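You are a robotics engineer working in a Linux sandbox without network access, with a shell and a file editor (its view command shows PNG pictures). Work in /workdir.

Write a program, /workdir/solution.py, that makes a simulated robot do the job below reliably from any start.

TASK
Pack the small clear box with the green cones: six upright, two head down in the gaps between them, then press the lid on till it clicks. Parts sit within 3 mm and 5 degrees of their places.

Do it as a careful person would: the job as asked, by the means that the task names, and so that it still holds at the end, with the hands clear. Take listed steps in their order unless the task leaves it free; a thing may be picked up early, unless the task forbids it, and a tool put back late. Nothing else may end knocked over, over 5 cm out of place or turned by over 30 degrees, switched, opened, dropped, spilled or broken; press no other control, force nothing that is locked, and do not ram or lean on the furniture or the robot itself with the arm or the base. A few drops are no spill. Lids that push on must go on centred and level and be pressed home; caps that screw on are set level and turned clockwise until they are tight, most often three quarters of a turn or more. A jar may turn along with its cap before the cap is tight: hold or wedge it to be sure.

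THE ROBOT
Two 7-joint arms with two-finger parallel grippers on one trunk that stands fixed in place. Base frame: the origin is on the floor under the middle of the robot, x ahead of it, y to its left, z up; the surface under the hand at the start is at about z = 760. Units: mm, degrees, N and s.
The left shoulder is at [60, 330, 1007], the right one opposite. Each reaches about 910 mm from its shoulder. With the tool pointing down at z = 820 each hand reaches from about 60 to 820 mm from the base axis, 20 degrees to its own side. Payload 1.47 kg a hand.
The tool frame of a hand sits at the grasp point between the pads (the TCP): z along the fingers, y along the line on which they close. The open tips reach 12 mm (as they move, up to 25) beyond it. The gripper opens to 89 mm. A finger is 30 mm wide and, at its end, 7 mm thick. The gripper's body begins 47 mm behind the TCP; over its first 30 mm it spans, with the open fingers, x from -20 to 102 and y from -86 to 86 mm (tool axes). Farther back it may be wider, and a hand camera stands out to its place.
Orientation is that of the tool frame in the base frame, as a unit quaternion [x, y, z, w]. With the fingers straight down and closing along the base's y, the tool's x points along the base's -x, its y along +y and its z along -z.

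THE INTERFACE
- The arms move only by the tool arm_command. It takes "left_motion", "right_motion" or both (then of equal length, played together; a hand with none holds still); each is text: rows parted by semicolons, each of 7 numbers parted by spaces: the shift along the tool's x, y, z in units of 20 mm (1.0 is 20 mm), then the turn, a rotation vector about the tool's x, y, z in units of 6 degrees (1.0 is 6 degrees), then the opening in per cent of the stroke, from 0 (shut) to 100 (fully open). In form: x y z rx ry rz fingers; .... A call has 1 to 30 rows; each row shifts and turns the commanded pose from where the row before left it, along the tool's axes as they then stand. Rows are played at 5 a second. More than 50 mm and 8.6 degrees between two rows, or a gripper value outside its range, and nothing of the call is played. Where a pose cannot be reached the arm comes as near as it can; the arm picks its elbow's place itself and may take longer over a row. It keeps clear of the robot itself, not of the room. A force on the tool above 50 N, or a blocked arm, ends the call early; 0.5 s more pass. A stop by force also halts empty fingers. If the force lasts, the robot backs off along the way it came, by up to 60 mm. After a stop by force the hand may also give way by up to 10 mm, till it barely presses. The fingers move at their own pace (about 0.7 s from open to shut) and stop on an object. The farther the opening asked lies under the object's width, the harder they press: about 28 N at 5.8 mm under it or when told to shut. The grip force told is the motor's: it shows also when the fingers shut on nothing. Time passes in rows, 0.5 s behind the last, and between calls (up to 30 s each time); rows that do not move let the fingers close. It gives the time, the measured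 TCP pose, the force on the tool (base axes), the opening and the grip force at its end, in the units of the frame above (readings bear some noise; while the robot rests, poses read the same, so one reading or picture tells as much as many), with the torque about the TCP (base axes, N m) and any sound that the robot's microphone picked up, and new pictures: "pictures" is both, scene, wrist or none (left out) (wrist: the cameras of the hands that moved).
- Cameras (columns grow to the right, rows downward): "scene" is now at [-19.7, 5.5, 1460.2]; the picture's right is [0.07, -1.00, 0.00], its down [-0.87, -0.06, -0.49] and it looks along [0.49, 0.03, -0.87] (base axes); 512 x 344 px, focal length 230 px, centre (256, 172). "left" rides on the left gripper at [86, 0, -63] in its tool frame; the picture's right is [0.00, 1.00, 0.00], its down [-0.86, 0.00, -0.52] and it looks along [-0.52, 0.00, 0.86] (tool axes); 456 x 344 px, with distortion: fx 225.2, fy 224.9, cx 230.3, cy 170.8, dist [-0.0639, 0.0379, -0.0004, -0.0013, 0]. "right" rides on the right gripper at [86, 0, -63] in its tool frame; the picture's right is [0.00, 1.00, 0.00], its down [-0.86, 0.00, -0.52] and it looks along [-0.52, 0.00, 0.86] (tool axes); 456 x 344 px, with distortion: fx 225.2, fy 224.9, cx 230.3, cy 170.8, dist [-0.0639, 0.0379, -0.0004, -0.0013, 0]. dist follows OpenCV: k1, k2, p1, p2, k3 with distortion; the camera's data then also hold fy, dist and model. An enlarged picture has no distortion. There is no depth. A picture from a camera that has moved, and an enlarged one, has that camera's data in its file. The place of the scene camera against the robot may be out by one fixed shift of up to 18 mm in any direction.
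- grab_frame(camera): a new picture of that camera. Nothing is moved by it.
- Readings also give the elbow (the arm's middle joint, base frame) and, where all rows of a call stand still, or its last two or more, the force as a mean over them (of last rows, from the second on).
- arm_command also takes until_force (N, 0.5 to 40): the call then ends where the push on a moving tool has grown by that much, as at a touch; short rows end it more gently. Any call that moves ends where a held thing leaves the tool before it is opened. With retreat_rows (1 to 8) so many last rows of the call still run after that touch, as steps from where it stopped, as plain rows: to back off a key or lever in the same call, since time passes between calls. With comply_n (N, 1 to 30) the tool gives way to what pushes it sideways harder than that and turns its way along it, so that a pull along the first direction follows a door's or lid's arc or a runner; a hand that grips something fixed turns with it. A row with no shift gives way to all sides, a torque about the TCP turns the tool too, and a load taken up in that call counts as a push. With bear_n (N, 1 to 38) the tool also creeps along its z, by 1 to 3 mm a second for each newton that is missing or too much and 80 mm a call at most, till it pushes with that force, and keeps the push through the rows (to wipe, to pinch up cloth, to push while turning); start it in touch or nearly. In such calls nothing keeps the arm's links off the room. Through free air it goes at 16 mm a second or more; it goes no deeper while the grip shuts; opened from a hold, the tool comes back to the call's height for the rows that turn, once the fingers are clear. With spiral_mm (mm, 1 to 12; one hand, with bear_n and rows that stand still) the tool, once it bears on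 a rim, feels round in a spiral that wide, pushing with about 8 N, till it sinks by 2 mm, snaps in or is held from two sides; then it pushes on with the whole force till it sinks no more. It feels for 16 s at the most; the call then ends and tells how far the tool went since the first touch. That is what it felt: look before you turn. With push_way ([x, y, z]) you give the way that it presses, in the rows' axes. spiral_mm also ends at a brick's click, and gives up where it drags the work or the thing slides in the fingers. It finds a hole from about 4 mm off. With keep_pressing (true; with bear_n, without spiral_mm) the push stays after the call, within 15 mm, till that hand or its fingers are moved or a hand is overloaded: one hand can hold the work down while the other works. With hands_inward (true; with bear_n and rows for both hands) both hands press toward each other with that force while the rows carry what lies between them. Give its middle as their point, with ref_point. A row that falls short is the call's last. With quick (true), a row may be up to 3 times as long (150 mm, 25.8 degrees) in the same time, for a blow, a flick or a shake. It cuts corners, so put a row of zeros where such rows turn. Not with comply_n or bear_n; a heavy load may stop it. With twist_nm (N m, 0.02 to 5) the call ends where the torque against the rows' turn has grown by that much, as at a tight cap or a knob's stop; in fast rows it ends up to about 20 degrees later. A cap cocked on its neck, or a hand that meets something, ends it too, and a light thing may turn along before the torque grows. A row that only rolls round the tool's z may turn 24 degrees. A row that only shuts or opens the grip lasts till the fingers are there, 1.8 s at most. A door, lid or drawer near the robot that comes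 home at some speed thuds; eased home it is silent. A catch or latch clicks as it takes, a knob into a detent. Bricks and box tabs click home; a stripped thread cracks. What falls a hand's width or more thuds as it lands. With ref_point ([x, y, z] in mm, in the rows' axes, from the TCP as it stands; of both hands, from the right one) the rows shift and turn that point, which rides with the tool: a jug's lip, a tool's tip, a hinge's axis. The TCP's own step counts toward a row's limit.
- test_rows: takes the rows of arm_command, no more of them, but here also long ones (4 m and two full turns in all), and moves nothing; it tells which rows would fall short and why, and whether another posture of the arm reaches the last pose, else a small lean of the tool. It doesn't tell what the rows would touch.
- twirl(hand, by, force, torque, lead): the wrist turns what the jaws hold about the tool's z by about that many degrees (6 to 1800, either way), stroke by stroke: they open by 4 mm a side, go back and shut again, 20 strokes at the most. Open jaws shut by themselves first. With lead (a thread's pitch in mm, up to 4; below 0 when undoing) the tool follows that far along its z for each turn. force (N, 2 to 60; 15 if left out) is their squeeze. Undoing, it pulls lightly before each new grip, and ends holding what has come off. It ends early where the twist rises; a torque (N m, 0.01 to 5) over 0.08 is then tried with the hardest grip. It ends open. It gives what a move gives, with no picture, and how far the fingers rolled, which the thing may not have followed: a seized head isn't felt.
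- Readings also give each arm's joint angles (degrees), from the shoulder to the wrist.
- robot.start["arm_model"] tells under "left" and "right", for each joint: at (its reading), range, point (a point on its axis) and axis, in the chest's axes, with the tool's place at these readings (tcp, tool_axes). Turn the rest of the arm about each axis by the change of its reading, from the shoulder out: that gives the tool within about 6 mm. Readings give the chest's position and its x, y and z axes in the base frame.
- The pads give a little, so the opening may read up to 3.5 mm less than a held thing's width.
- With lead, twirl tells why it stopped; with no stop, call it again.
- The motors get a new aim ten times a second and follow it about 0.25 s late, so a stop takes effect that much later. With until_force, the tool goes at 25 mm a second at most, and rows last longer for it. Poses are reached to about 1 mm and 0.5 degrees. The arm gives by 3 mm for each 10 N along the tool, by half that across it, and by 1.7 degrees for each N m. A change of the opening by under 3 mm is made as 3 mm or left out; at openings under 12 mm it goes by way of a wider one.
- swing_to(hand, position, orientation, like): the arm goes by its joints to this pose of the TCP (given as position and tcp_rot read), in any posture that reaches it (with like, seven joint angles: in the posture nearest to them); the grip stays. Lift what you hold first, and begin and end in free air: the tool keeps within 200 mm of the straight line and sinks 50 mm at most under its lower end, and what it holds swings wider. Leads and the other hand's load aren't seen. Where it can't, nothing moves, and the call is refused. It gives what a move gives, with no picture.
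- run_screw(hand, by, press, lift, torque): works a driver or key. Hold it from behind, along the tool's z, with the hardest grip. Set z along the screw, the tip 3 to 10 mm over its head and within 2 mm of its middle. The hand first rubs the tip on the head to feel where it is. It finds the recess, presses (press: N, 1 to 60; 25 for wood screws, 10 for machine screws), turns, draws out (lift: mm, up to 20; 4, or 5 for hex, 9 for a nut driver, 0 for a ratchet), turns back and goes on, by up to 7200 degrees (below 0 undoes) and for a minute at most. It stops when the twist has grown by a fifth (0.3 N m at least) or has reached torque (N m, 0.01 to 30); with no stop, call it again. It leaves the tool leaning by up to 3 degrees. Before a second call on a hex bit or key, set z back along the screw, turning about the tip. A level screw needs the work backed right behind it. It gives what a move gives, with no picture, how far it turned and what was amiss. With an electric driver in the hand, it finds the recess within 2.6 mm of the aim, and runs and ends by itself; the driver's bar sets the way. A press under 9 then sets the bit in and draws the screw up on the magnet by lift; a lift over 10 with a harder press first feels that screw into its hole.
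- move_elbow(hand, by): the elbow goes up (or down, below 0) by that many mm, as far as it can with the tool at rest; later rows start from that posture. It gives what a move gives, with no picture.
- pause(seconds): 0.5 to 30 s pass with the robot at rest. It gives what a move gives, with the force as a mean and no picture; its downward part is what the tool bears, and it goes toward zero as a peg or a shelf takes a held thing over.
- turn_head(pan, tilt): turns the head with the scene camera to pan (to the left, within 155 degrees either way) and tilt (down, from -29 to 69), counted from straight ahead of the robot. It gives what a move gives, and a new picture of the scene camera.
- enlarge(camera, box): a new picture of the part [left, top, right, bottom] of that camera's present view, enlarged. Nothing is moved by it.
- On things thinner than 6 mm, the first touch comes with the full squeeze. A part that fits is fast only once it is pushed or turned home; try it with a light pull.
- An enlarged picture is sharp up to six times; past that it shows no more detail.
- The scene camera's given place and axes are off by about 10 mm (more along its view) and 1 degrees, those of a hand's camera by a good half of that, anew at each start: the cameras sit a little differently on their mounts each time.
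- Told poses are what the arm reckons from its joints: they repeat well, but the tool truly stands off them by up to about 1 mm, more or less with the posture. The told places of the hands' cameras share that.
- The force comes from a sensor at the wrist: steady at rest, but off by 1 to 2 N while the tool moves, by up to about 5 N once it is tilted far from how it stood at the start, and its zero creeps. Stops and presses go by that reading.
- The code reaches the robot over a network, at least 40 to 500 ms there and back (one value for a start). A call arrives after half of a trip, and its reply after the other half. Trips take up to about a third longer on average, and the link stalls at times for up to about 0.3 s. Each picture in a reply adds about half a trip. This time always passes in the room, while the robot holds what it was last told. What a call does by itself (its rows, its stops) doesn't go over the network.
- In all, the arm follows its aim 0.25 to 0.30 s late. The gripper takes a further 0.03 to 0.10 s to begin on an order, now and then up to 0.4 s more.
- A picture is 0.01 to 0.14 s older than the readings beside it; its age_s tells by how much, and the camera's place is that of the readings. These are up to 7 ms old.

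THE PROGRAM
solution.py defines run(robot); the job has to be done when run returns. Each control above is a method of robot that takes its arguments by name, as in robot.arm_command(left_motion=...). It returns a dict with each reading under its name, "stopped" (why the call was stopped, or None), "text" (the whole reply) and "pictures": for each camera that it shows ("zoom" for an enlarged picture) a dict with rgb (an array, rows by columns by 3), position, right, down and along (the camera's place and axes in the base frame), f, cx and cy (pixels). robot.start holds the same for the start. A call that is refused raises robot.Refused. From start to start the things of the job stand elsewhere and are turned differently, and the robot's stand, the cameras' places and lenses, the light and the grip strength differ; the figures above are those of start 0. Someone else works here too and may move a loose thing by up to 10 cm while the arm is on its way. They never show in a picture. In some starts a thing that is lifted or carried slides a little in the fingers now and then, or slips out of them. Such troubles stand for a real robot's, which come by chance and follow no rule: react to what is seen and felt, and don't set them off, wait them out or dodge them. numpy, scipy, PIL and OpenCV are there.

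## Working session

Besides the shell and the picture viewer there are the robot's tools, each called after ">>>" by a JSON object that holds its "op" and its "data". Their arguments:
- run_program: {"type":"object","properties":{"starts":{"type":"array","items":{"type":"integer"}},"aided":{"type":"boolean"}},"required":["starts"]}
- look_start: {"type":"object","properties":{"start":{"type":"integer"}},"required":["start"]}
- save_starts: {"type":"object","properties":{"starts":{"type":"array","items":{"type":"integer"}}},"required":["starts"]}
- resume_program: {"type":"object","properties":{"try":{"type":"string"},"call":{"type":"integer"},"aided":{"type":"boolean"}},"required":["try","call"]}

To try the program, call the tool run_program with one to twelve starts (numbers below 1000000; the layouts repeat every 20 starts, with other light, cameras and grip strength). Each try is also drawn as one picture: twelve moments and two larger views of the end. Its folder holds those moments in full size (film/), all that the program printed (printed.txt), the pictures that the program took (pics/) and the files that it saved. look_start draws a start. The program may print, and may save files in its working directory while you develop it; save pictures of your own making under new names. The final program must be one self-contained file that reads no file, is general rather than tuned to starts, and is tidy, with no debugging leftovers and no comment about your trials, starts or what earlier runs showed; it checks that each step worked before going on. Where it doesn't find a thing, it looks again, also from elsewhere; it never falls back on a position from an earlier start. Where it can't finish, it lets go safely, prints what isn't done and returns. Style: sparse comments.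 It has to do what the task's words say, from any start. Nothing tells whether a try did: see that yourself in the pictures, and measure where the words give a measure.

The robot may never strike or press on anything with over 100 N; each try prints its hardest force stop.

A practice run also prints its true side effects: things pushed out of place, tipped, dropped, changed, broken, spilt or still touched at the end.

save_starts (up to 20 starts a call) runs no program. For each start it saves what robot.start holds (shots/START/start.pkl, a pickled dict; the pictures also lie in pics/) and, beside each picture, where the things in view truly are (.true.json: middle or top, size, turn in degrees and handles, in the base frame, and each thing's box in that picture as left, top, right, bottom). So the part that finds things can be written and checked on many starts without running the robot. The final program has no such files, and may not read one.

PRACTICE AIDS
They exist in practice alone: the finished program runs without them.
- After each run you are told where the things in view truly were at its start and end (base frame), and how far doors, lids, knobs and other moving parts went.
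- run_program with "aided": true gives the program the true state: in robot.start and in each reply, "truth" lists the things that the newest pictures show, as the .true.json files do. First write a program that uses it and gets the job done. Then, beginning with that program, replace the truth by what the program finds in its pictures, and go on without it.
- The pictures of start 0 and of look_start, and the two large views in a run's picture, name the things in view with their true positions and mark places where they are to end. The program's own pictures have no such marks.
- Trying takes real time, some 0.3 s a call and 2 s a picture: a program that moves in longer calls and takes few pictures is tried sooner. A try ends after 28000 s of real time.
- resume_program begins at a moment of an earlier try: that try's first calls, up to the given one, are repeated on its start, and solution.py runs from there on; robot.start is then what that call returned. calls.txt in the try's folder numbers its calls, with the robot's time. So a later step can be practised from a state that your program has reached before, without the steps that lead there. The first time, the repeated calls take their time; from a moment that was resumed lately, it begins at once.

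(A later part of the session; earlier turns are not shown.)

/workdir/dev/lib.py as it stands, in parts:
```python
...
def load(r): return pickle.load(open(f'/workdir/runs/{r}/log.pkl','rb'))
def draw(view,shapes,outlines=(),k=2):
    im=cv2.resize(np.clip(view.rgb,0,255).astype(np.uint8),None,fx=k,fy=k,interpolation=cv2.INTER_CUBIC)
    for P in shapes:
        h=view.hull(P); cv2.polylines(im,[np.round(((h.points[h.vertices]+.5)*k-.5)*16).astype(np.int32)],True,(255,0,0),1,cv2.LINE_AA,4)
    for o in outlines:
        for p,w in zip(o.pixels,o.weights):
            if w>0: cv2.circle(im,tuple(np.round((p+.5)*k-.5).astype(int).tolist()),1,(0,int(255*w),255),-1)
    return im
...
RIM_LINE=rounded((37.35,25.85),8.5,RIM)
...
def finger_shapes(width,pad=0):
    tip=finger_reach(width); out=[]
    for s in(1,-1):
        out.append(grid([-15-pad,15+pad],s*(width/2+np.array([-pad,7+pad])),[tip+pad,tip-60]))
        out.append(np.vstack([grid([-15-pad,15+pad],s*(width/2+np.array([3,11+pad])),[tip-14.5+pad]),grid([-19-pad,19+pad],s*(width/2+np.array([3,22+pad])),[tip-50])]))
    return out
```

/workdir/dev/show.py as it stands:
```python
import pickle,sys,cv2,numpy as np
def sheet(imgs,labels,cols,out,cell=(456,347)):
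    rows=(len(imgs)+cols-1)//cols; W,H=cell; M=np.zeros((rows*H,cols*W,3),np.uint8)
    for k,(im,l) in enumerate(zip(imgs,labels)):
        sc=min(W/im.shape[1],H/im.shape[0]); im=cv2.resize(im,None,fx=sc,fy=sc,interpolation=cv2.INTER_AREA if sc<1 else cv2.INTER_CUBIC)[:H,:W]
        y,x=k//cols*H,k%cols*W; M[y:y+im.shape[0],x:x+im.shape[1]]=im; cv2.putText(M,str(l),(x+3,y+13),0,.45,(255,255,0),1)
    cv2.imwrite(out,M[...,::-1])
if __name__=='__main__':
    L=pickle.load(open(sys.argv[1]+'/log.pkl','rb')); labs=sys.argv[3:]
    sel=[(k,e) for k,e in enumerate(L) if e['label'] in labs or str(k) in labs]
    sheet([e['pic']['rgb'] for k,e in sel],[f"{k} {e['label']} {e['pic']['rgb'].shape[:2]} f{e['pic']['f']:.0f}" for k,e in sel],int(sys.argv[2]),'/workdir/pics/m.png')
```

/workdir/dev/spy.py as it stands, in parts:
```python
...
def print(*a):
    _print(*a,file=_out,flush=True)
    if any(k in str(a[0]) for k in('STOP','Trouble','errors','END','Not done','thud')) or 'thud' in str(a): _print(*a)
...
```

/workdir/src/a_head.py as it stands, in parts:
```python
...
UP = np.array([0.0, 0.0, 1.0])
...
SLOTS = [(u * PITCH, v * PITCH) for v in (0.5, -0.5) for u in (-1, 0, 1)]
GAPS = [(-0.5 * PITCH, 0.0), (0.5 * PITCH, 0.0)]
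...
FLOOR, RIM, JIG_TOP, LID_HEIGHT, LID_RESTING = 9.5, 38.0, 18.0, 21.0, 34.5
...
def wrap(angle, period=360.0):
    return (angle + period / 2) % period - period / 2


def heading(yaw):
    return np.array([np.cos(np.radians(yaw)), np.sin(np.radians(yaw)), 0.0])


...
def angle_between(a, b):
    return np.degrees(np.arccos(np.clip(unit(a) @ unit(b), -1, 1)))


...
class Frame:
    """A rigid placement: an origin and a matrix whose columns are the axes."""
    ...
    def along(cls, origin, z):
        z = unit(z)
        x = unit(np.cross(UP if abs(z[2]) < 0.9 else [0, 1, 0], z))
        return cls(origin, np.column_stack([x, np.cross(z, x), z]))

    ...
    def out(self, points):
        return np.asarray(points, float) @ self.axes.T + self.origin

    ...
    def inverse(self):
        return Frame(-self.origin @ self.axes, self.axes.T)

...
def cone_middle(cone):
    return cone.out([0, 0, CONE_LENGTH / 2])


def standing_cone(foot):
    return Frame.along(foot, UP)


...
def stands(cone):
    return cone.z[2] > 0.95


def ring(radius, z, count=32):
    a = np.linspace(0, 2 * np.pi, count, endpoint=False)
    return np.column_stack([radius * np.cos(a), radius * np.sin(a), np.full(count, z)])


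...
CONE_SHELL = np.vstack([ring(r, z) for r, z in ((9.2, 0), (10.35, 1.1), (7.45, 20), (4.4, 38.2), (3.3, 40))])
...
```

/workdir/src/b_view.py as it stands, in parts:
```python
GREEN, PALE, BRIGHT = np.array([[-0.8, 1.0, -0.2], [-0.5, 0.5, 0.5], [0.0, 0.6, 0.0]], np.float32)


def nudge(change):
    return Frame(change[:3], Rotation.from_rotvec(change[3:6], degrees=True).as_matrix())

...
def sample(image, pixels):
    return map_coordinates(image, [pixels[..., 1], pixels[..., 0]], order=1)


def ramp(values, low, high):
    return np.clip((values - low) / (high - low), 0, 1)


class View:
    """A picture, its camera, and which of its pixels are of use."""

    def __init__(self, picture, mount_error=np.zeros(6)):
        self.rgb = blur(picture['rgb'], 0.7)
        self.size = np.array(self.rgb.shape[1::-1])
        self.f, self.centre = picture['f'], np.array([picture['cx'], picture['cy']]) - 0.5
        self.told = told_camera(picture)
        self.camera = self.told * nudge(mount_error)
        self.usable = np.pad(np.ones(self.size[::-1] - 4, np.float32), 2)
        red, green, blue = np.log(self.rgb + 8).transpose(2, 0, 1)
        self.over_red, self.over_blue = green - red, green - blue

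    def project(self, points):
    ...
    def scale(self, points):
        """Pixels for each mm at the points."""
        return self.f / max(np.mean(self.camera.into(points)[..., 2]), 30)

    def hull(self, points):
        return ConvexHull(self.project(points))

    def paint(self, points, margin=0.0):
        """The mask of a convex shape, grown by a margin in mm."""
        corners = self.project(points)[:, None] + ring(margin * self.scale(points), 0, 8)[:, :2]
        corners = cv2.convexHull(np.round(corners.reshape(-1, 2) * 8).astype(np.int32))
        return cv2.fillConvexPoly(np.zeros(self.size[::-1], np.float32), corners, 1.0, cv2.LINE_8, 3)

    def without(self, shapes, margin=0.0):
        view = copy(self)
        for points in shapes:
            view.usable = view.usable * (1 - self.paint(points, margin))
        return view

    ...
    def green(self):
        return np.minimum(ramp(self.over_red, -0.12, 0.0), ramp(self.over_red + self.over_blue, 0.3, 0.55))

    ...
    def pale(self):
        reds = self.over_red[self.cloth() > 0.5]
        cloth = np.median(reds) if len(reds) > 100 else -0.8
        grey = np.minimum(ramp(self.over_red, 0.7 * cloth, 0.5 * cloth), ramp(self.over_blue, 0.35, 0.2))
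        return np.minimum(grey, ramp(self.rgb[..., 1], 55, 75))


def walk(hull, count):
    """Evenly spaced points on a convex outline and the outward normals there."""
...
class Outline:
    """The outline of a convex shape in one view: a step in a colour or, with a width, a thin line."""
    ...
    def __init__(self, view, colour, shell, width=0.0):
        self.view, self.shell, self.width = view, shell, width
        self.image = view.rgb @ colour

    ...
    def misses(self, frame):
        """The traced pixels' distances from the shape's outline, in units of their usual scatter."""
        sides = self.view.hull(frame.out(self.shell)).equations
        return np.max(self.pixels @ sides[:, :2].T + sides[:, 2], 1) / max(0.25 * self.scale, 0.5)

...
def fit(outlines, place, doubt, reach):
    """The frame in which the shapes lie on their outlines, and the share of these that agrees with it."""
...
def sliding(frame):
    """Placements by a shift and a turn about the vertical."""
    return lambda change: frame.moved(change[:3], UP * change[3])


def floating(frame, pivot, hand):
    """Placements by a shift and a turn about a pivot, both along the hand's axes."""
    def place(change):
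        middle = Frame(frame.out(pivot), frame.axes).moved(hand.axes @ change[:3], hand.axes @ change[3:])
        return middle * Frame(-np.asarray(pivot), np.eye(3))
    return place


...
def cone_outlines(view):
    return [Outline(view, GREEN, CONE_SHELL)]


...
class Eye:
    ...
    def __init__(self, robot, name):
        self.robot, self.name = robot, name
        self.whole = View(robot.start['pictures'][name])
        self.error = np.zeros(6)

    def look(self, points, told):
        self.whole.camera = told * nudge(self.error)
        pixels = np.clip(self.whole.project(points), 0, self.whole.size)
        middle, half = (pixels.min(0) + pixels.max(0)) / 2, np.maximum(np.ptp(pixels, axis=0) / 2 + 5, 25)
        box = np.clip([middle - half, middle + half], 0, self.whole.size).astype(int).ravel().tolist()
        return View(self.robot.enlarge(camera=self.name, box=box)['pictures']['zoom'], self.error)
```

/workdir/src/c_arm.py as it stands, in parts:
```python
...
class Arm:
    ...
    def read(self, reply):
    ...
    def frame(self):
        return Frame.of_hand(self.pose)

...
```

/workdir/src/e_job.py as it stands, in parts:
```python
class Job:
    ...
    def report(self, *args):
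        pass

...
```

```bash
cd /workdir && python - <<'E'
p='src/b_view.py'; s=open(p).read()
s=s.replace('''    def __init__(self, picture, mount_error=np.zeros(6)):''','''    def __init__(self, picture, mount_error=np.zeros(6), cast=(0.0, 0.0)):''')
s=s.replace('''        self.over_red, self.over_blue = green - red, green - blue
''','''        hues = np.stack([green - red, green - blue], -1)
        cloth = hues[(hues[..., 0] < -0.42) & (hues[..., 1] < 0.0) & (self.rgb[..., 0] > 60)]
        self.cast = np.median(cloth, 0) - CLOTH_HUE if len(cloth) > 0.03 * green.size else cast
        self.over_red, self.over_blue = (hues - self.cast).transpose(2, 0, 1)
''')
s=s.replace('''np.float32)


def nudge''','''np.float32)
CLOTH_HUE = np.array([-0.62, -0.22])    # log ratios of green to red and to blue; gives the white balance


def nudge''')
s=s.replace('''        reds = self.over_red[self.cloth() > 0.5]
        cloth = np.median(reds) if len(reds) > 100 else -0.8
        grey = np.minimum(ramp(self.over_red, 0.7 * cloth, 0.5 * cloth), ramp(self.over_blue, 0.35, 0.2))''','''        grey = np.minimum(ramp(self.over_red, -0.43, -0.31), ramp(self.over_blue, 0.35, 0.2))''')
s=s.replace('''        return View(self.robot.enlarge(camera=self.name, box=box)['pictures']['zoom'], self.error)''','''        view = View(self.robot.enlarge(camera=self.name, box=box)['pictures']['zoom'], self.error, self.cast)
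        self.cast = view.cast
        return view''')
s=s.replace('''        self.error = np.zeros(6)

    def look''','''        self.error, self.cast = np.zeros(6), self.whole.cast

    def look''')
open(p,'w').write(s)
E
cat > dev/t45.py <<'E'
import sys; sys.path.insert(0,'/workdir/dev')
from lib import *
ims=[];labs=[]
for run in sys.argv[1:]:
    L=load(run); ks=[k for k,e in enumerate(L) if e['label']=='inspect']
    for k in (ks[5],ks[-1]):
        e=L[k]; v=View(e['pic'],e['err']); n=L[k+1]
        ims.append(draw(v,[Frame(*n['box']).out(RIM_LINE)]+[Frame(*c).out(CONE_SHELL) for c in n['packed'].values()],k=3)); labs.append('%s %d'%(run,k))
sheet(ims,labs,3,'/workdir/pics/m.png',(640,500))
E
python dev/t45.py 015_start16 015_start4 015_start15
```

```text
(no output)
```

View /workdir/pics/m.png

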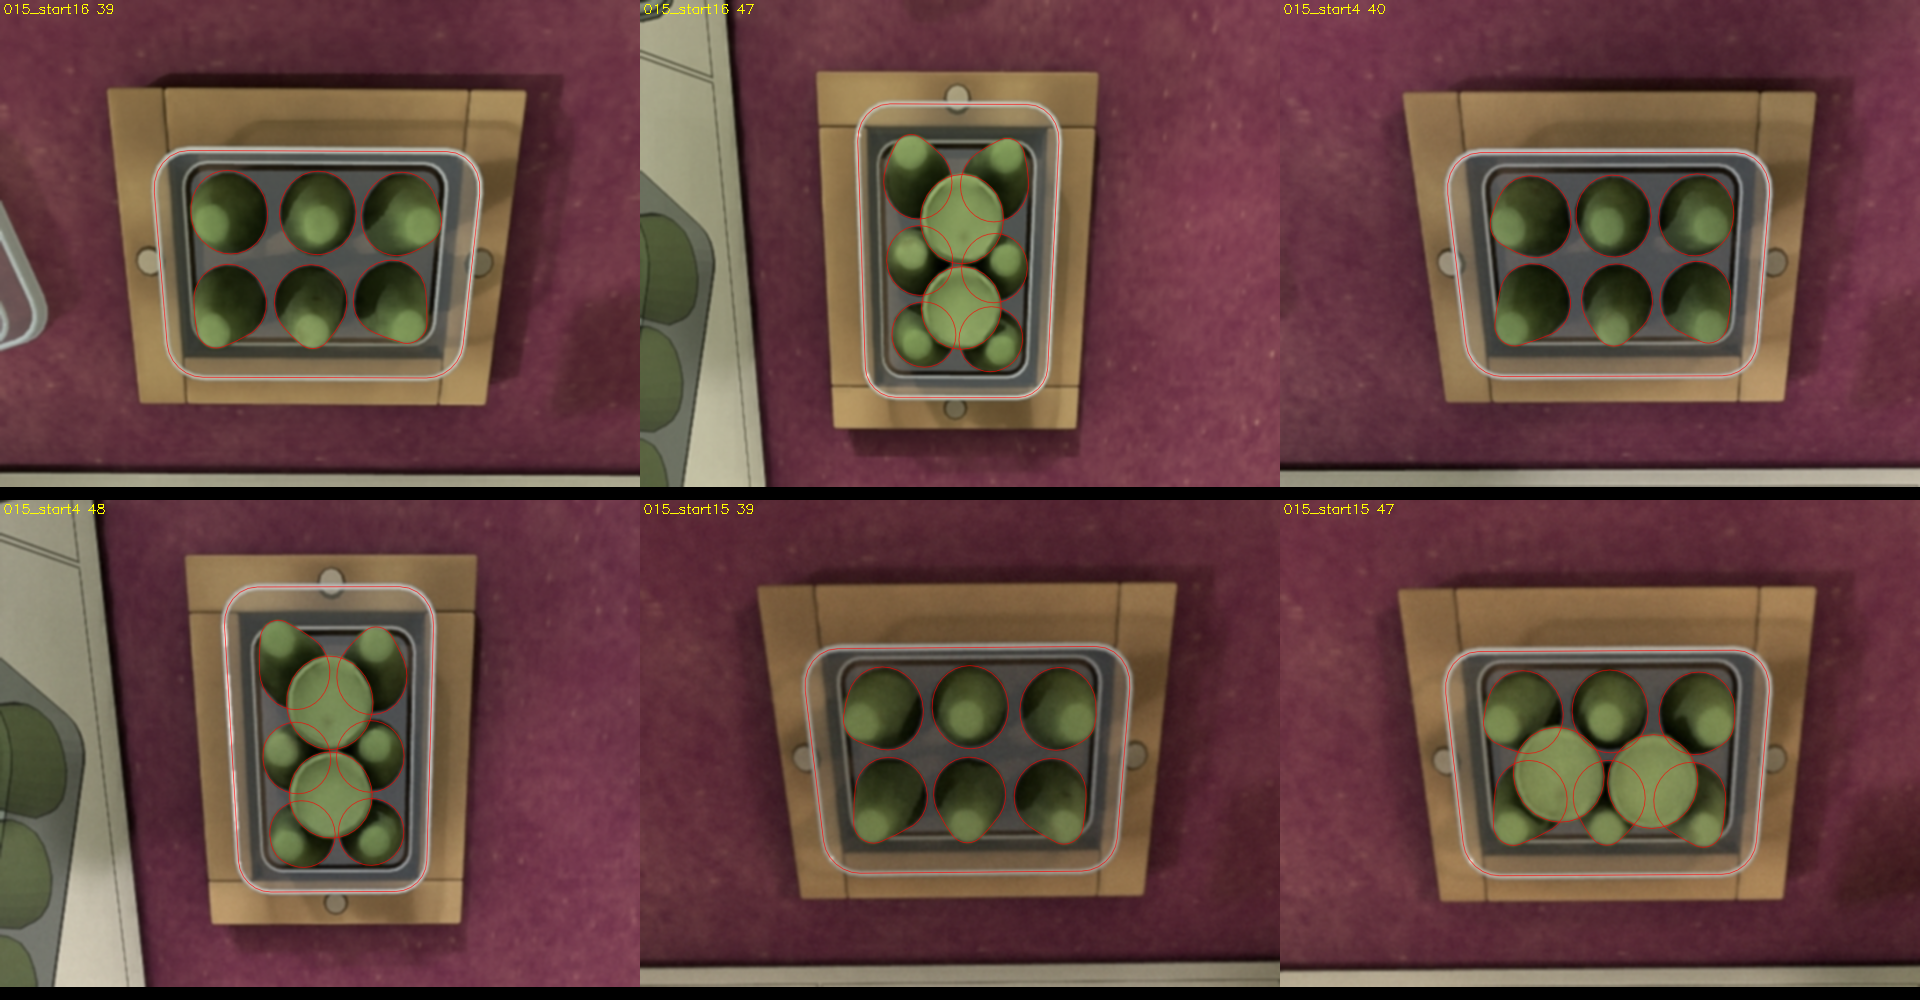

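```bash
cd /workdir && cat > dev/t46.py <<'E'
import sys; sys.path.insert(0,'/workdir/dev')
from lib import *
np.set_printoptions(precision=1,suppress=True,linewidth=200)
U=[];H=[]
for r in sorted(sum([glob.glob('/workdir/runs/'+a) for a in sys.argv[1:]],[])):
    run=os.path.basename(r); L=load(run); done=set(); line=[]; hl=[]; prev=None
    for k,e in enumerate(L[:-1]):
        if e['label']=='put_cone': prev=e
        if e['label']!='inspect' or prev is None: continue
        n=L[k+1]; box=Frame(*n['box'])
        for p,c in n['packed'].items():
            if p in done: continue
            done.add(p); c=Frame(*c); d=cone_middle(c)-box.out([*p,0]); yaw=prev['pose'][3]; h=np.array([d@heading(yaw),d@heading(yaw+90)])
            if stands(c): U.append(h); line.append('%4.1f,%4.1f'%tuple(h))
            else: H.append(h); hl.append('%4.1f,%4.1f (y%d t%d; uv %.1f %.1f)'%(*h,wrap(yaw-box.yaw),prev['pose'][4],*(d@box.axes)[:2]))
    print(run,' | '.join(line),'  ##  ',' | '.join(hl))
print('up',np.mean(U,0),np.std(U,0),'down',np.mean(H,0),np.std(H,0))
E
python dev/t46.py '01[345]_*'
```

```text
013_start0  0.2, 0.1 | -1.6, 1.5 | -1.3,-0.5 | -0.5, 0.1 | -0.3,-0.5 | -0.4,-0.7   ##    0.3, 1.1 (y-179 t46; uv -0.2 -1.1) | -1.2, 0.4 (y-179 t45; uv 1.2 -0.4)
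014_start1 -1.1,-0.3 | -0.1, 0.3 | -0.3,-0.2 | -0.0,-0.1 | -0.6, 0.0 | -0.6,-0.6   ##   -0.1,-1.4 (y89 t55; uv 1.4 -0.1) | -0.2,-1.3 (y89 t50; uv 1.3 -0.2)
014_start11 -0.1,-0.1 | -0.2,-0.2 | -1.0,-0.1 | -2.0, 0.5 |  1.7, 1.0 | -0.7,-0.0   ##   
014_start2 -0.7,-0.3 |  0.1, 0.1 | -0.1,-0.5 | -0.3, 0.1 | -0.2,-0.2 | -0.2, 0.1   ##    1.2,-1.1 (y179 t41; uv -1.2 1.1) | -0.6, 1.1 (y-179 t45; uv 0.6 -1.1)
014_start4    ##   
014_start6    ##   
014_start8 -0.7, 0.5 | -1.5,-0.6 | -0.9,-0.5 | -1.2,-0.3 | -1.6,-0.1 | -1.5, 0.2   ##    0.1, 0.7 (y119 t45; uv -0.6 -0.2) |  1.7,-0.9 (y89 t31; uv 0.9 1.7)
015_start10 -0.8,-0.1 | -0.4,-0.2 | -0.5,-0.3 | -0.4,-0.0 | -0.2,-0.5 | -0.2,-0.4   ##    1.7, 0.3 (y150 t41; uv -1.6 0.6) | -1.2,-0.4 (y150 t36; uv 1.3 -0.2)
015_start11  0.6, 0.4 |  0.3,-0.6 | -0.5, 0.1 | -0.2, 0.2   ##   
015_start12 -0.6, 0.1 | -0.5,-0.8 | -1.1,-1.1 | -1.6,-0.6 | -1.4,-0.2 | -0.9,-0.5   ##    0.3,-0.5 (y119 t45; uv 0.3 0.5) | -0.4, 0.2 (y89 t26; uv -0.2 -0.4)
015_start13  0.1, 0.5 |  0.4,-0.2 |  0.7,-0.7 |  0.5, 0.8 | -0.3,-0.3 | -1.2,-0.7   ##   -0.2, 0.8 (y-179 t51; uv 0.2 -0.8) |  0.7, 0.1 (y179 t45; uv -0.7 -0.1)
015_start14 -0.6,-0.2 | -0.3,-0.8 | -0.4, 0.2 | -0.1, 0.5 | -0.3,-0.5 | -1.0,-0.5   ##    1.3,-1.0 (y90 t50; uv 1.0 1.3) |  1.5, 0.7 (y89 t50; uv -0.7 1.5)
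015_start15  0.5, 0.2 |  0.1,-0.4 |  0.2,-0.6 | -0.1,-0.1 | -0.5,-0.4 | -0.3,-0.7   ##    1.3,-0.9 (y90 t50; uv 0.9 1.3) | -0.4,-0.1 (y90 t50; uv 0.1 -0.4)
015_start16 -0.8,-0.5 | -0.9,-0.4 | -1.4,-0.4 | -0.0,-0.4 | -0.1, 0.1 | -0.6,-0.7   ##    1.3, 0.9 (y-179 t41; uv -1.3 -0.9) |  2.2, 0.8 (y-179 t41; uv -2.2 -0.8)
015_start4 -0.3, 0.5 |  0.5,-0.1 |  0.0,-0.8 |  0.1, 0.2 |  0.0,-0.1 |  0.1, 0.5   ##    0.4, 0.3 (y150 t45; uv -0.5 -0.1) |  1.3, 0.6 (y165 t35; uv -1.4 -0.3)
015_start5 -1.0,-0.9 | -1.4,-0.8 | -0.3,-1.1 | -1.1,-1.2 | -0.8,-0.1   ##   
015_start6 -0.6,-0.2 | -0.7,-0.5 | -1.2,-0.1 | -0.7,-0.4 | -1.5,-0.3 | -1.0,-1.2   ##   -1.6,-0.4 (y149 t41; uv 1.6 -0.4) |  0.2,-0.6 (y149 t31; uv 0.1 0.7)
015_start7 -0.4, 0.7   ##   
015_start9 -0.1,-0.2 | -0.5, 0.2 | -0.1, 0.1 | -0.1,-0.1 | -0.4,-0.1   ##   
up [-0.5 -0.2] [0.6 0.5] down [ 0.4 -0. ] [1.  0.8]
```

```bash
cd /workdir && for s in 5 9; do grep -B3 -A3 STOP runs/015_start$s/report.txt | grep -v packed | cut -c1-170; done; sed -n 96,103p runs/015_start5/calls.txt | tr '\n' ';'; sed -n 37,44p runs/015_start9/calls.txt | tr '\n' ';'; echo; python - <<'E'
import re,glob,numpy as np
for f in sorted(glob.glob('/workdir/runs/015*/report.txt')):
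    for l in open(f):
        m=re.search(r'load w(\S+) moved \[(.*?)\] lean (\S+) ag (\S+) truth-est \[(.*?)\] tilt (\d+) est (\d+)',l)
        if m:
            mv=np.array(m[2].split(),float); te=np.array(m[5].split(),float)
            if np.abs(mv).max()>1.4 or np.abs(te).max()>1.9 or abs(int(m[6])-int(m[7]))>2 or abs(float(m[3]))>2: print(f[14:25],l.strip())
E
grep -h "lid\|w4\|w5" runs/015_start1[0-6]/report.txt | grep -v END | cut -c1-120 | head -24
```

```text
[100 156s] load w10.5/28N moved [-0.   0.1  0. ] lean 0.1 ag 0.73 truth-est [ 0.8 -0.5 -0.7] tilt 1 est 0
   [101 159s] STOP stopped in row 10 (left hand): the held thing left the tool; the commanded pose is now the
Trouble: the held thing left the fingers
   [42 74s] STOP stopped in row 4 (left hand): the held thing left the tool; the commanded pose is now the 
Trouble: the held thing left the fingers
[64 109s] load w10.8/23N moved [-0.1  0.4  0.2] lean -0.3 ag 0.95 truth-est [ 0.8 -0.2 -1.3] tilt 2 est 2
[66 112s] load w10.8/24N moved [-0.1  0.   0.2] lean 0.5 ag 0.69 truth-est [ 0.6 -0.6 -1.7] tilt 2 est 2
96 151.3 s arm_command;97 153.5 s arm_command;98 154.8 s arm_command;99 156.4 s arm_command;100 156.7 s enlarge;101 159.4 s arm_command;102 160.8 s arm_command;103 162.0 s arm_command;37 66.1 s enlarge;38 67.5 s arm_command;39 69.2 s arm_command;40 71.4 s arm_command;41 72.9 s arm_command;42 74.5 s arm_command;43 75.9 s arm_command;44 77.2 s arm_command;
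015_start10 [201 278s] load w46.8/6N moved [0.1 0.7 1.3] lean 0.5 ag 0.99 truth-est [ 0.9 -0.2 -2.1] tilt 0 est 0
015_start16 [159 285s] load w20.3/28N moved [ 2.3 -0.   0.5] lean -0.6 ag 0.05 truth-est [-1.8 -0.2 -0.9] tilt 179 est 179
015_start4/ [182 251s] load w20.9/28N moved [-1.1  0.7  0.9] lean 0.2 ag 0.82 truth-est [-0.2  0.4  0.5] tilt 106 est 99
015_start4/ [184 255s] load w20.9/28N moved [-0.3  0.2  0. ] lean 0.1 ag 0.37 truth-est [-0.4  0.1  0.3] tilt 172 est 178
015_start6/ [43 68s] load w10.4/28N moved [-0.1  0.3  0.1] lean 0.1 ag 0.75 truth-est [-0.9 -0.4 -2.3] tilt 1 est 1
015_start6/ [45 71s] load w10.4/28N moved [-0.2 -0.   0.1] lean 0.3 ag 0.62 truth-est [-0.1  0.3 -2.4] tilt 1 est 1
015_start6/ [83 122s] load w9.6/28N moved [-0.1  0.  -0. ] lean 0.2 ag 0.72 truth-est [ 0.4 -0.8 -2.3] tilt 1 est 1
015_start6/ [140 201s] load w10.4/28N moved [-0.2 -0.   0. ] lean 0.3 ag 0.62 truth-est [ 0.7 -1.1 -2.5] tilt 2 est 1
[201 278s] load w46.8/6N moved [0.1 0.7 1.3] lean 0.5 ag 0.99 truth-est [ 0.9 -0.2 -2.1] tilt 0 est 0
[204 282s] load w46.8/6N moved [-0.  -0.   0.1] lean 0.4 ag 0.89 truth-est [ 0.7 -0.2 -1.3] tilt 1 est 0
[206 284s] load w52.1/15N moved [ 0.1  0.  -0.5] lean -0.2 ag 0.97 truth-est [ 0.2 -0.8 -0.9] tilt 1 est 0
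[209 288s] lidput False [ 0.2 -0.1 -1.3 -0.2  0.2 -0.1] pose left [101.1 -12.4]
[214 293s] lid [-0.4  0.3 33.1] tilt 1.4 yaw 0.1 ag 0.90
[230 311s] lid [-0.6 -0.1 32.4] tilt 1.9 yaw 0.2 ag 0.93
[196 353s] load w45.6/6N moved [0.9 1.3 1.1] lean 0.5 ag 0.95 truth-est [-0.1 -0.6  0.6] tilt 0 est 1
[199 358s] load w45.6/6N moved [-0. -0. -0.] lean 0.1 ag 0.95 truth-est [ 0.1 -1.8  0.3] tilt 1 est 1
[201 361s] load w52.4/28N moved [-0.2 -0.1 -0.5] lean -0.0 ag 0.94 truth-est [0.  0.1 0.7] tilt 0 est 1
[204 367s] lidput False [-0.2  0.  -0.7 -0.   0.2 -0.3] pose left [104.8 -28.4]
[209 373s] lid [-0.4  1.1 33.6] tilt 0.3 yaw -0.0 ag 0.89
[224 396s] lid [-0.1  0.3 32.7] tilt 0.7 yaw 0.1 ag 0.90
[195 302s] load w46.0/8N moved [ 0.6 -0.5  0.4] lean 0.1 ag 0.97 truth-est [-0.4  0.6 -0.9] tilt 0 est 0
[198 306s] load w46.0/8N moved [-0.  0.  0.] lean 0.1 ag 0.97 truth-est [ 0.5  0.2 -1.2] tilt 0 est 0
[200 309s] load w52.4/26N moved [ 0.  -0.  -0.4] lean -0.0 ag 0.95 truth-est [ 0.4  0.2 -1.2] tilt 0 est 0
[203 313s] lidput False [ 0.6 -0.5 -1.3  0.   0.1 -0.1] pose left [94.5 -0.1]
[208 318s] lid [ 0.6  0.7 33.4] tilt 0.5 yaw -0.1 ag 0.84
[221 335s] lid [ 0.3 -0.5 32.1] tilt 0.1 yaw -0.1 ag 0.93
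[207 355s] load w45.6/8N moved [0.4 0.4 1.1] lean 0.2 ag 0.99 truth-est [ 0.  -0.6 -0.5] tilt 0 est 0
[210 359s] load w45.6/8N moved [-0.   0.  -0.1] lean 0.1 ag 0.98 truth-est [ 0.5 -0.3 -1. ] tilt 1 est 0
[212 362s] load w52.4/28N moved [-0.  -0.  -0.7] lean -0.2 ag 0.91 truth-est [-0.1 -0.1 -1.1] tilt 1 est 0
[215 368s] lidput True [ 0.1 -0.1 -0.7  0.1 -0.   0.3] pose left [125.8 -20.2]
[220 374s] lid [-0.2  0.1 33.8] tilt 0.7 yaw 0.2 ag 0.88
[234 393s] lid [-0.8 -0.2 32.6] tilt 0.7 yaw 0.1 ag 0.91
```

View /workdir/runs/015_start5/film.png

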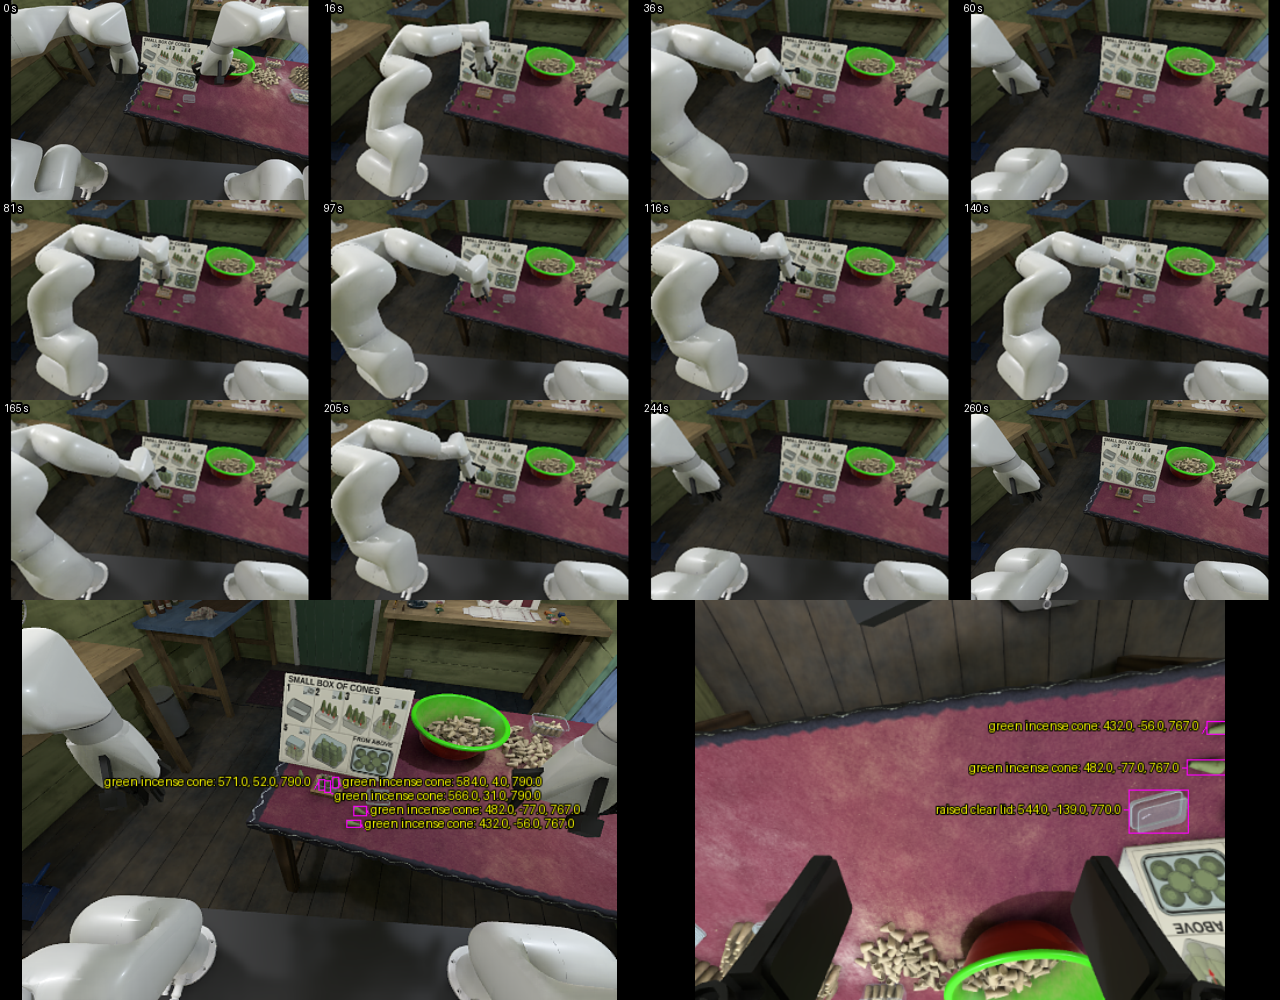

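```bash
cd /workdir && cat > dev/t47.py <<'E'
import sys; sys.path.insert(0,'/workdir/dev')
from lib import *
ims=[];labs=[]
for run in sys.argv[1:]:
    L=load(run)
    for k,e in enumerate(L):
        if e['label'] in('take_cone','put_cone') and e['load'] is not None and e['width']>18:
            v=View(e['pic'],e['err']); hand=v.told*Frame(*e['mount']).inverse(); f=hand*Frame(*e['load'])
            ims.append(draw(v,[f.out(CONE_SHELL),Frame(*e['box']).out(RIM_LINE)])); labs.append('%s %d w%.1f'%(run,k,e['width']))
sheet(ims,labs,4,'/workdir/pics/m.png',(440,340))
E
python dev/t47.py 015_start4 015_start14 015_start16
```

```text
(no output)
```

View /workdir/pics/m.png

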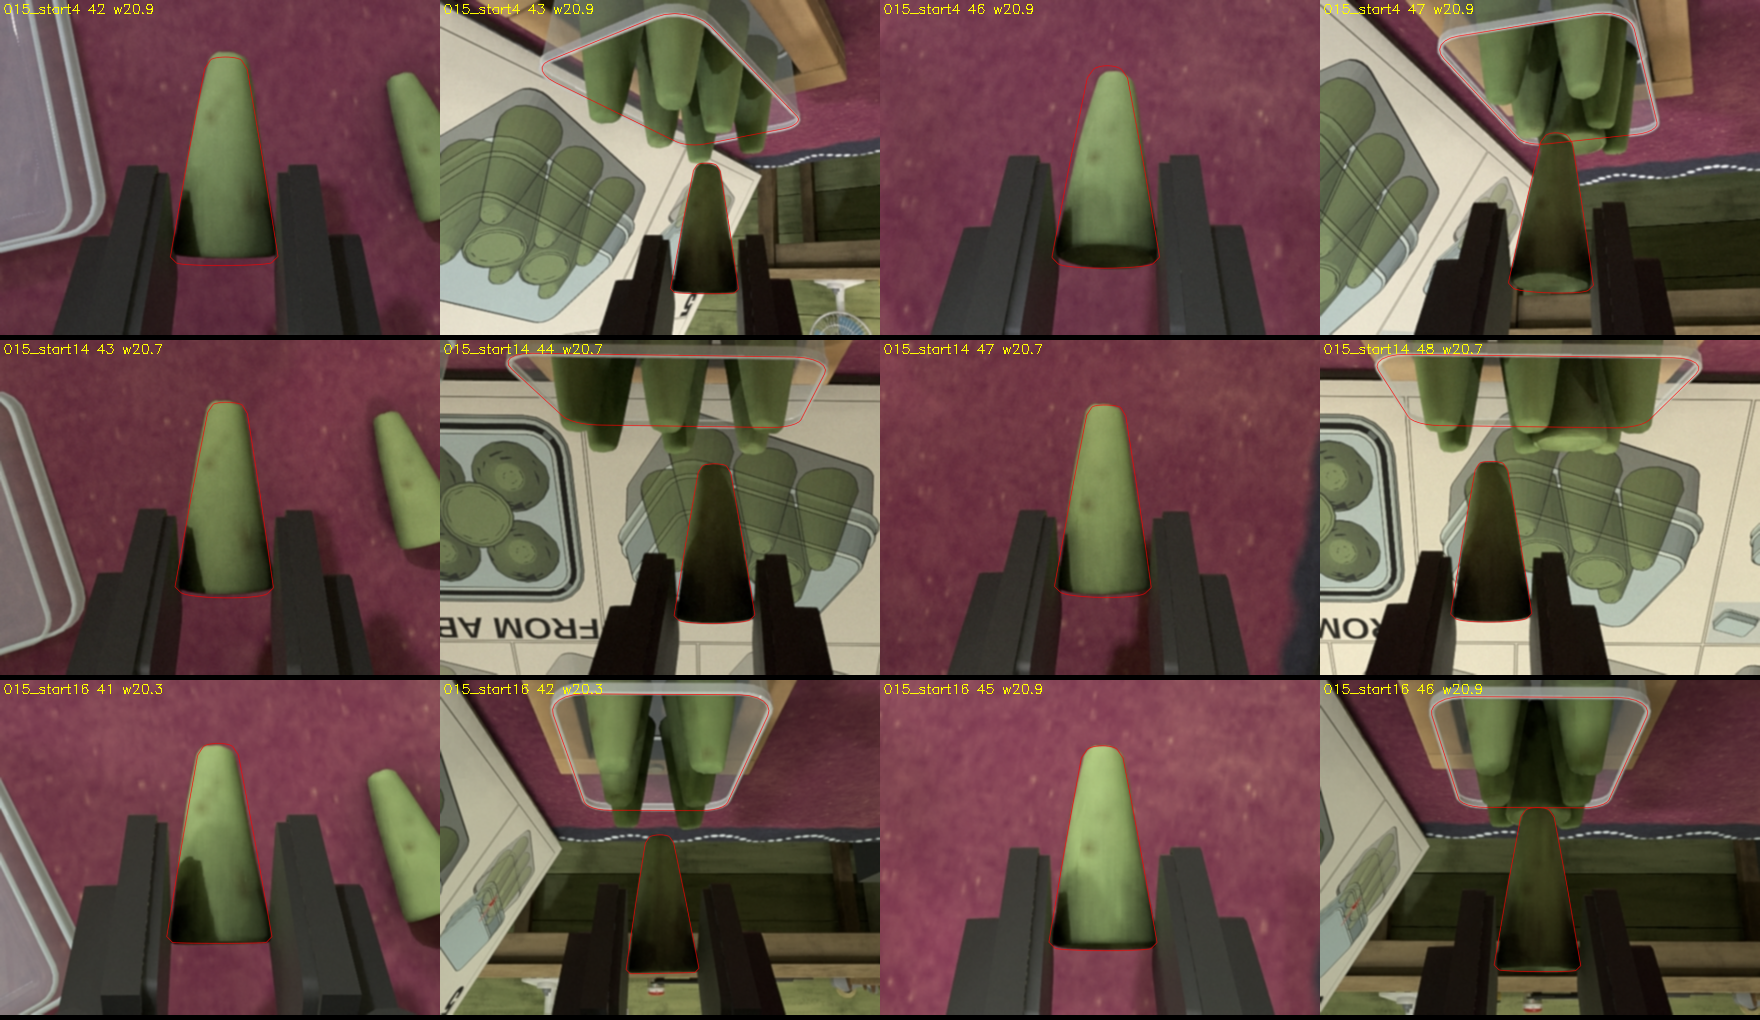

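```bash
cd /workdir && cat > dev/t48.py <<'E'
import sys; sys.path.insert(0,'/workdir/dev')
from lib import *
np.set_printoptions(precision=1,suppress=True,linewidth=200)
class Any(Outline):
    def __init__(s,view,shell): s.view,s.shell,s.width=view,shell,0; s.image=None
    def trace(self, frame, reach):
        points = frame.out(self.shell)
        self.scale = self.view.scale(points)
        pixels, normals = walk(self.view.hull(points), self.COUNT)
        reach = max(reach * self.scale, 2.5)
        steps = np.linspace(-reach, reach, int(6 * reach) | 1)
        lines = pixels[:, None] + steps[:, None] * normals[:, None]
        side = normals[:, None] * 1.6
        answer=np.linalg.norm([sample(c, lines - side / 2) - sample(c, lines + side / 2) for c in self.view.rgb.transpose(2,0,1)],axis=0)*.7
        best = np.argmax(answer * (1 - 0.5 * (steps / reach) ** 2), 1)
        rows = np.arange(self.COUNT)
        for _ in range(3):
            around = np.clip(best[:, None] + [-1, 0, 1], 0, len(steps) - 1)
            best = around[rows, np.argmax(answer[rows[:, None], around], 1)]
        self.pixels = lines[rows, best]
        self.visible = np.minimum(sample(self.view.usable, pixels), sample(self.view.usable, self.pixels)) > 0.9
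        self.weights = ramp(answer[rows, best], 3, 13) * self.visible * (np.abs(steps[best]) < reach)
R={}
for r in sorted(glob.glob('/workdir/runs/01[345]_*')):
    run=os.path.basename(r); L=load(run)
    for k,e in enumerate(L):
        if e['label'] in('take_cone','put_cone') and e['load'] is not None:
            v=View(e['pic'],e['err']); hand=v.told*Frame(*e['mount']).inverse(); v=v.without([hand.out(s) for s in finger_shapes(e['width'])]); f=hand*Frame(*e['load'])
            cs=[t for t in e['truth'] if 'green' in t['name']]
            if not cs: continue
            t=min(cs,key=lambda t:np.linalg.norm(t['centre']-cone_middle(f)))
            if np.linalg.norm(t['centre']-cone_middle(f))>6: continue
            down=e['width']>18; row=[]
            for name,o,d in(('old',cone_outlines(v),[.8,.4,.5,1,1.5,1]),('wide',cone_outlines(v),[1.2,.3,1.,1.5,5,1.5]),('any',[Any(v,CONE_SHELL)],[1.2,.3,1.,1.5,5,1.5])):
                g,a=fit(o,floating(f,UP*(20 if name=='old' else 2 if down else 30),hand),d,3.0)
                te=(t['centre']-cone_middle(g))@hand.axes; dt=angle_between(g.z,UP)-t['tilt']
                R.setdefault((down,e['label'],name),[]).append([*te,dt,a]); row.append('%s %s %.1f %.2f'%(name,te,dt,a))
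            if run=='015_start4' and down: print(run,k,row)
for k,v in sorted(R.items()):
    v=np.array(v); ok=v[:,4]>.55; print(k,len(v),ok.sum(),'mean',np.round(v[ok].mean(0),2).tolist(),'std',np.round(v[ok].std(0),2).tolist(),'max',np.abs(v[ok]).max(0) if ok.any() else '')
E
python dev/t48.py 2>/dev/null
```

```text
015_start4 42 ['old [ 0.8 -0.4  0.1] 0.9 0.96', 'wide [ 1.1 -0.4 -0.2] 0.5 0.96', 'any [ 1.2 -0.4 -0.2] 0.2 1.00']
015_start4 43 ['old [ 0.3  0.1 -0.5] 0.2 0.13', 'wide [ 0.6  0.1 -0.7] -0.3 0.15', 'any [ 0.8  0.2 -1.3] 0.3 0.98']
015_start4 46 ['old [0.3 0.4 0.9] -6.5 0.82', 'wide [ 1.3  0.4 -0.7] -1.0 0.94', 'any [ 1.3  0.3 -0.7] -0.8 1.00']
015_start4 47 ['old [-0.1 -0.1  0.8] 6.0 0.37', 'wide [ 0.1 -0.1  0.3] 5.1 0.36', 'any [0.1 0.1 0.9] 5.6 0.94']
(False, 'put_cone', 'any') 107 107 mean [0.17, -0.03, -0.69, 0.53, 0.9] std [0.73, 0.45, 0.73, 1.47, 0.1] max [1.9 1.4 2.7 6.5 1. ]
(False, 'put_cone', 'old') 107 70 mean [0.46, -0.08, -0.69, -0.03, 0.73] std [0.43, 0.39, 0.82, 0.47, 0.1] max [1.7 0.9 2.5 1.2 1. ]
(False, 'put_cone', 'wide') 107 70 mean [0.45, -0.08, -0.76, 0.3, 0.73] std [0.43, 0.39, 0.83, 0.76, 0.1] max [1.7 0.9 2.8 4.6 1. ]
(False, 'take_cone', 'any') 96 96 mean [0.43, -0.02, -0.86, 0.3, 0.99] std [0.49, 0.44, 0.61, 0.52, 0.02] max [1.5 1.2 2.3 1.6 1. ]
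(False, 'take_cone', 'old') 96 96 mean [0.38, 0.01, -0.74, 0.03, 0.87] std [0.47, 0.45, 0.54, 0.59, 0.11] max [1.4 1.3 2.  1.5 1. ]
(False, 'take_cone', 'wide') 96 96 mean [0.39, 0.01, -0.79, 0.23, 0.87] std [0.48, 0.44, 0.62, 0.57, 0.11] max [1.5 1.2 2.2 1.6 1. ]
(True, 'put_cone', 'any') 24 24 mean [0.97, 0.14, -0.76, -0.26, 0.94] std [0.57, 0.44, 0.81, 1.46, 0.05] max [2.3 1.  2.  5.6 1. ]
(True, 'put_cone', 'old') 24 0 mean [nan, nan, nan, nan, nan] std [nan, nan, nan, nan, nan] max 
(True, 'put_cone', 'wide') 24 0 mean [nan, nan, nan, nan, nan] std [nan, nan, nan, nan, nan] max 
(True, 'take_cone', 'any') 24 24 mean [0.8, 0.22, -0.62, -0.31, 1.0] std [0.5, 0.61, 0.51, 0.55, 0.0] max [1.9 1.7 1.8 1.4 1. ]
(True, 'take_cone', 'old') 24 24 mean [0.6, 0.26, -0.41, -0.44, 0.96] std [0.5, 0.62, 0.6, 1.36, 0.03] max [1.7 1.7 1.8 6.5 1. ]
(True, 'take_cone', 'wide') 24 24 mean [0.77, 0.26, -0.63, -0.26, 0.96] std [0.51, 0.61, 0.51, 0.51, 0.01] max [1.8 1.7 1.8 1.5 1. ]
```

```bash
cd /workdir && cat > dev/t49.py <<'E'
import sys; sys.path.insert(0,'/workdir/dev')
from lib import *
np.set_printoptions(precision=2,suppress=True,linewidth=200)
P=[];N=[];HP=[];HN=[];X=[]
for r in sorted(glob.glob('/workdir/runs/01[345]_*')):
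    run=os.path.basename(r); L=load(run)
    for k,e in enumerate(L[:-1]):
        if e['label']!='inspect' or k%2: continue
        n=L[k+1]; v=View(e['pic'],e['err']); box=Frame(*n['box']); g=v.green()
        known={p:Frame(*c) for p,c in n['packed'].items()}
        for p in SLOTS+GAPS:
            up=p in SLOTS; foot=box.out([*p,FLOOR]); c=standing_cone(foot) if up else Frame.along(foot+UP*40,-UP)
            o=Outline(v,BRIGHT,ring(3.9,39.3) if up else ring(10.1,.7))
            f,a=fit([o],sliding(c),[1.5,1.5,.1,1],2.5); m=v.paint(f.out(CONE_SHELL)); cover=(g*m).sum()/m.sum()
            o.trace(f,1.0); rad=np.median(o.misses(f))*max(.25*o.scale,.5)/o.scale
            m=v.paint(f.out(o.shell)); top=(g*m).sum()/m.sum()
            if p in known: (P if up else HP).append([a,cover,top,rad,*((f.origin-known[p].origin)@box.axes)[:2]])
            else:
                (N if up else HN).append([a,cover,top])
            if p in known and up and a<.6: X.append((run,k,p,round(a,2)))
for n,A in(('up',P),('none',N),('down',HP),('no down',HN)):
    print(n,len(A)); print(np.percentile(np.array(A),[0,2,10,50,90,98,100],axis=0).T)
print(X[:20])
E
python dev/t49.py 2>/dev/null
```

```text
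up 69
[[ 0.45  0.55  0.8   0.92  1.    1.    1.  ]
 [ 0.83  0.84  0.85  0.88  0.91  0.93  0.94]
 [ 0.85  0.87  0.93  0.98  1.    1.    1.  ]
 [-0.15 -0.14 -0.11  0.    0.13  0.22  0.22]
 [-1.23 -0.89 -0.19  0.25  0.59  0.74  0.88]
 [-0.3  -0.27 -0.11  0.12  0.34  0.67  0.88]]
none 9
[[0.   0.   0.   0.24 0.33 0.37 0.38]
 [0.   0.   0.   0.   0.   0.   0.  ]
 [0.   0.   0.   0.   0.   0.   0.  ]]
down 6
[[ 0.96  0.96  0.97  0.99  1.    1.    1.  ]
 [ 0.92  0.92  0.92  0.94  0.98  0.99  0.99]
 [ 0.92  0.92  0.93  0.94  0.99  0.99  0.99]
 [ 0.    0.    0.    0.12  0.14  0.14  0.14]
 [-0.07 -0.06 -0.06 -0.03  0.01  0.03  0.04]
 [-0.05 -0.05 -0.03  0.01  0.02  0.03  0.03]]
no down 20
[[0.   0.01 0.04 0.08 0.13 0.16 0.16]
 [0.15 0.18 0.24 0.5  0.58 0.58 0.59]
 [0.14 0.17 0.23 0.49 0.57 0.58 0.58]]
[('015_start4', 36, (-22.3, -11.15), np.float64(0.49)), ('015_start4', 40, (-22.3, -11.15), np.float64(0.45))]
```

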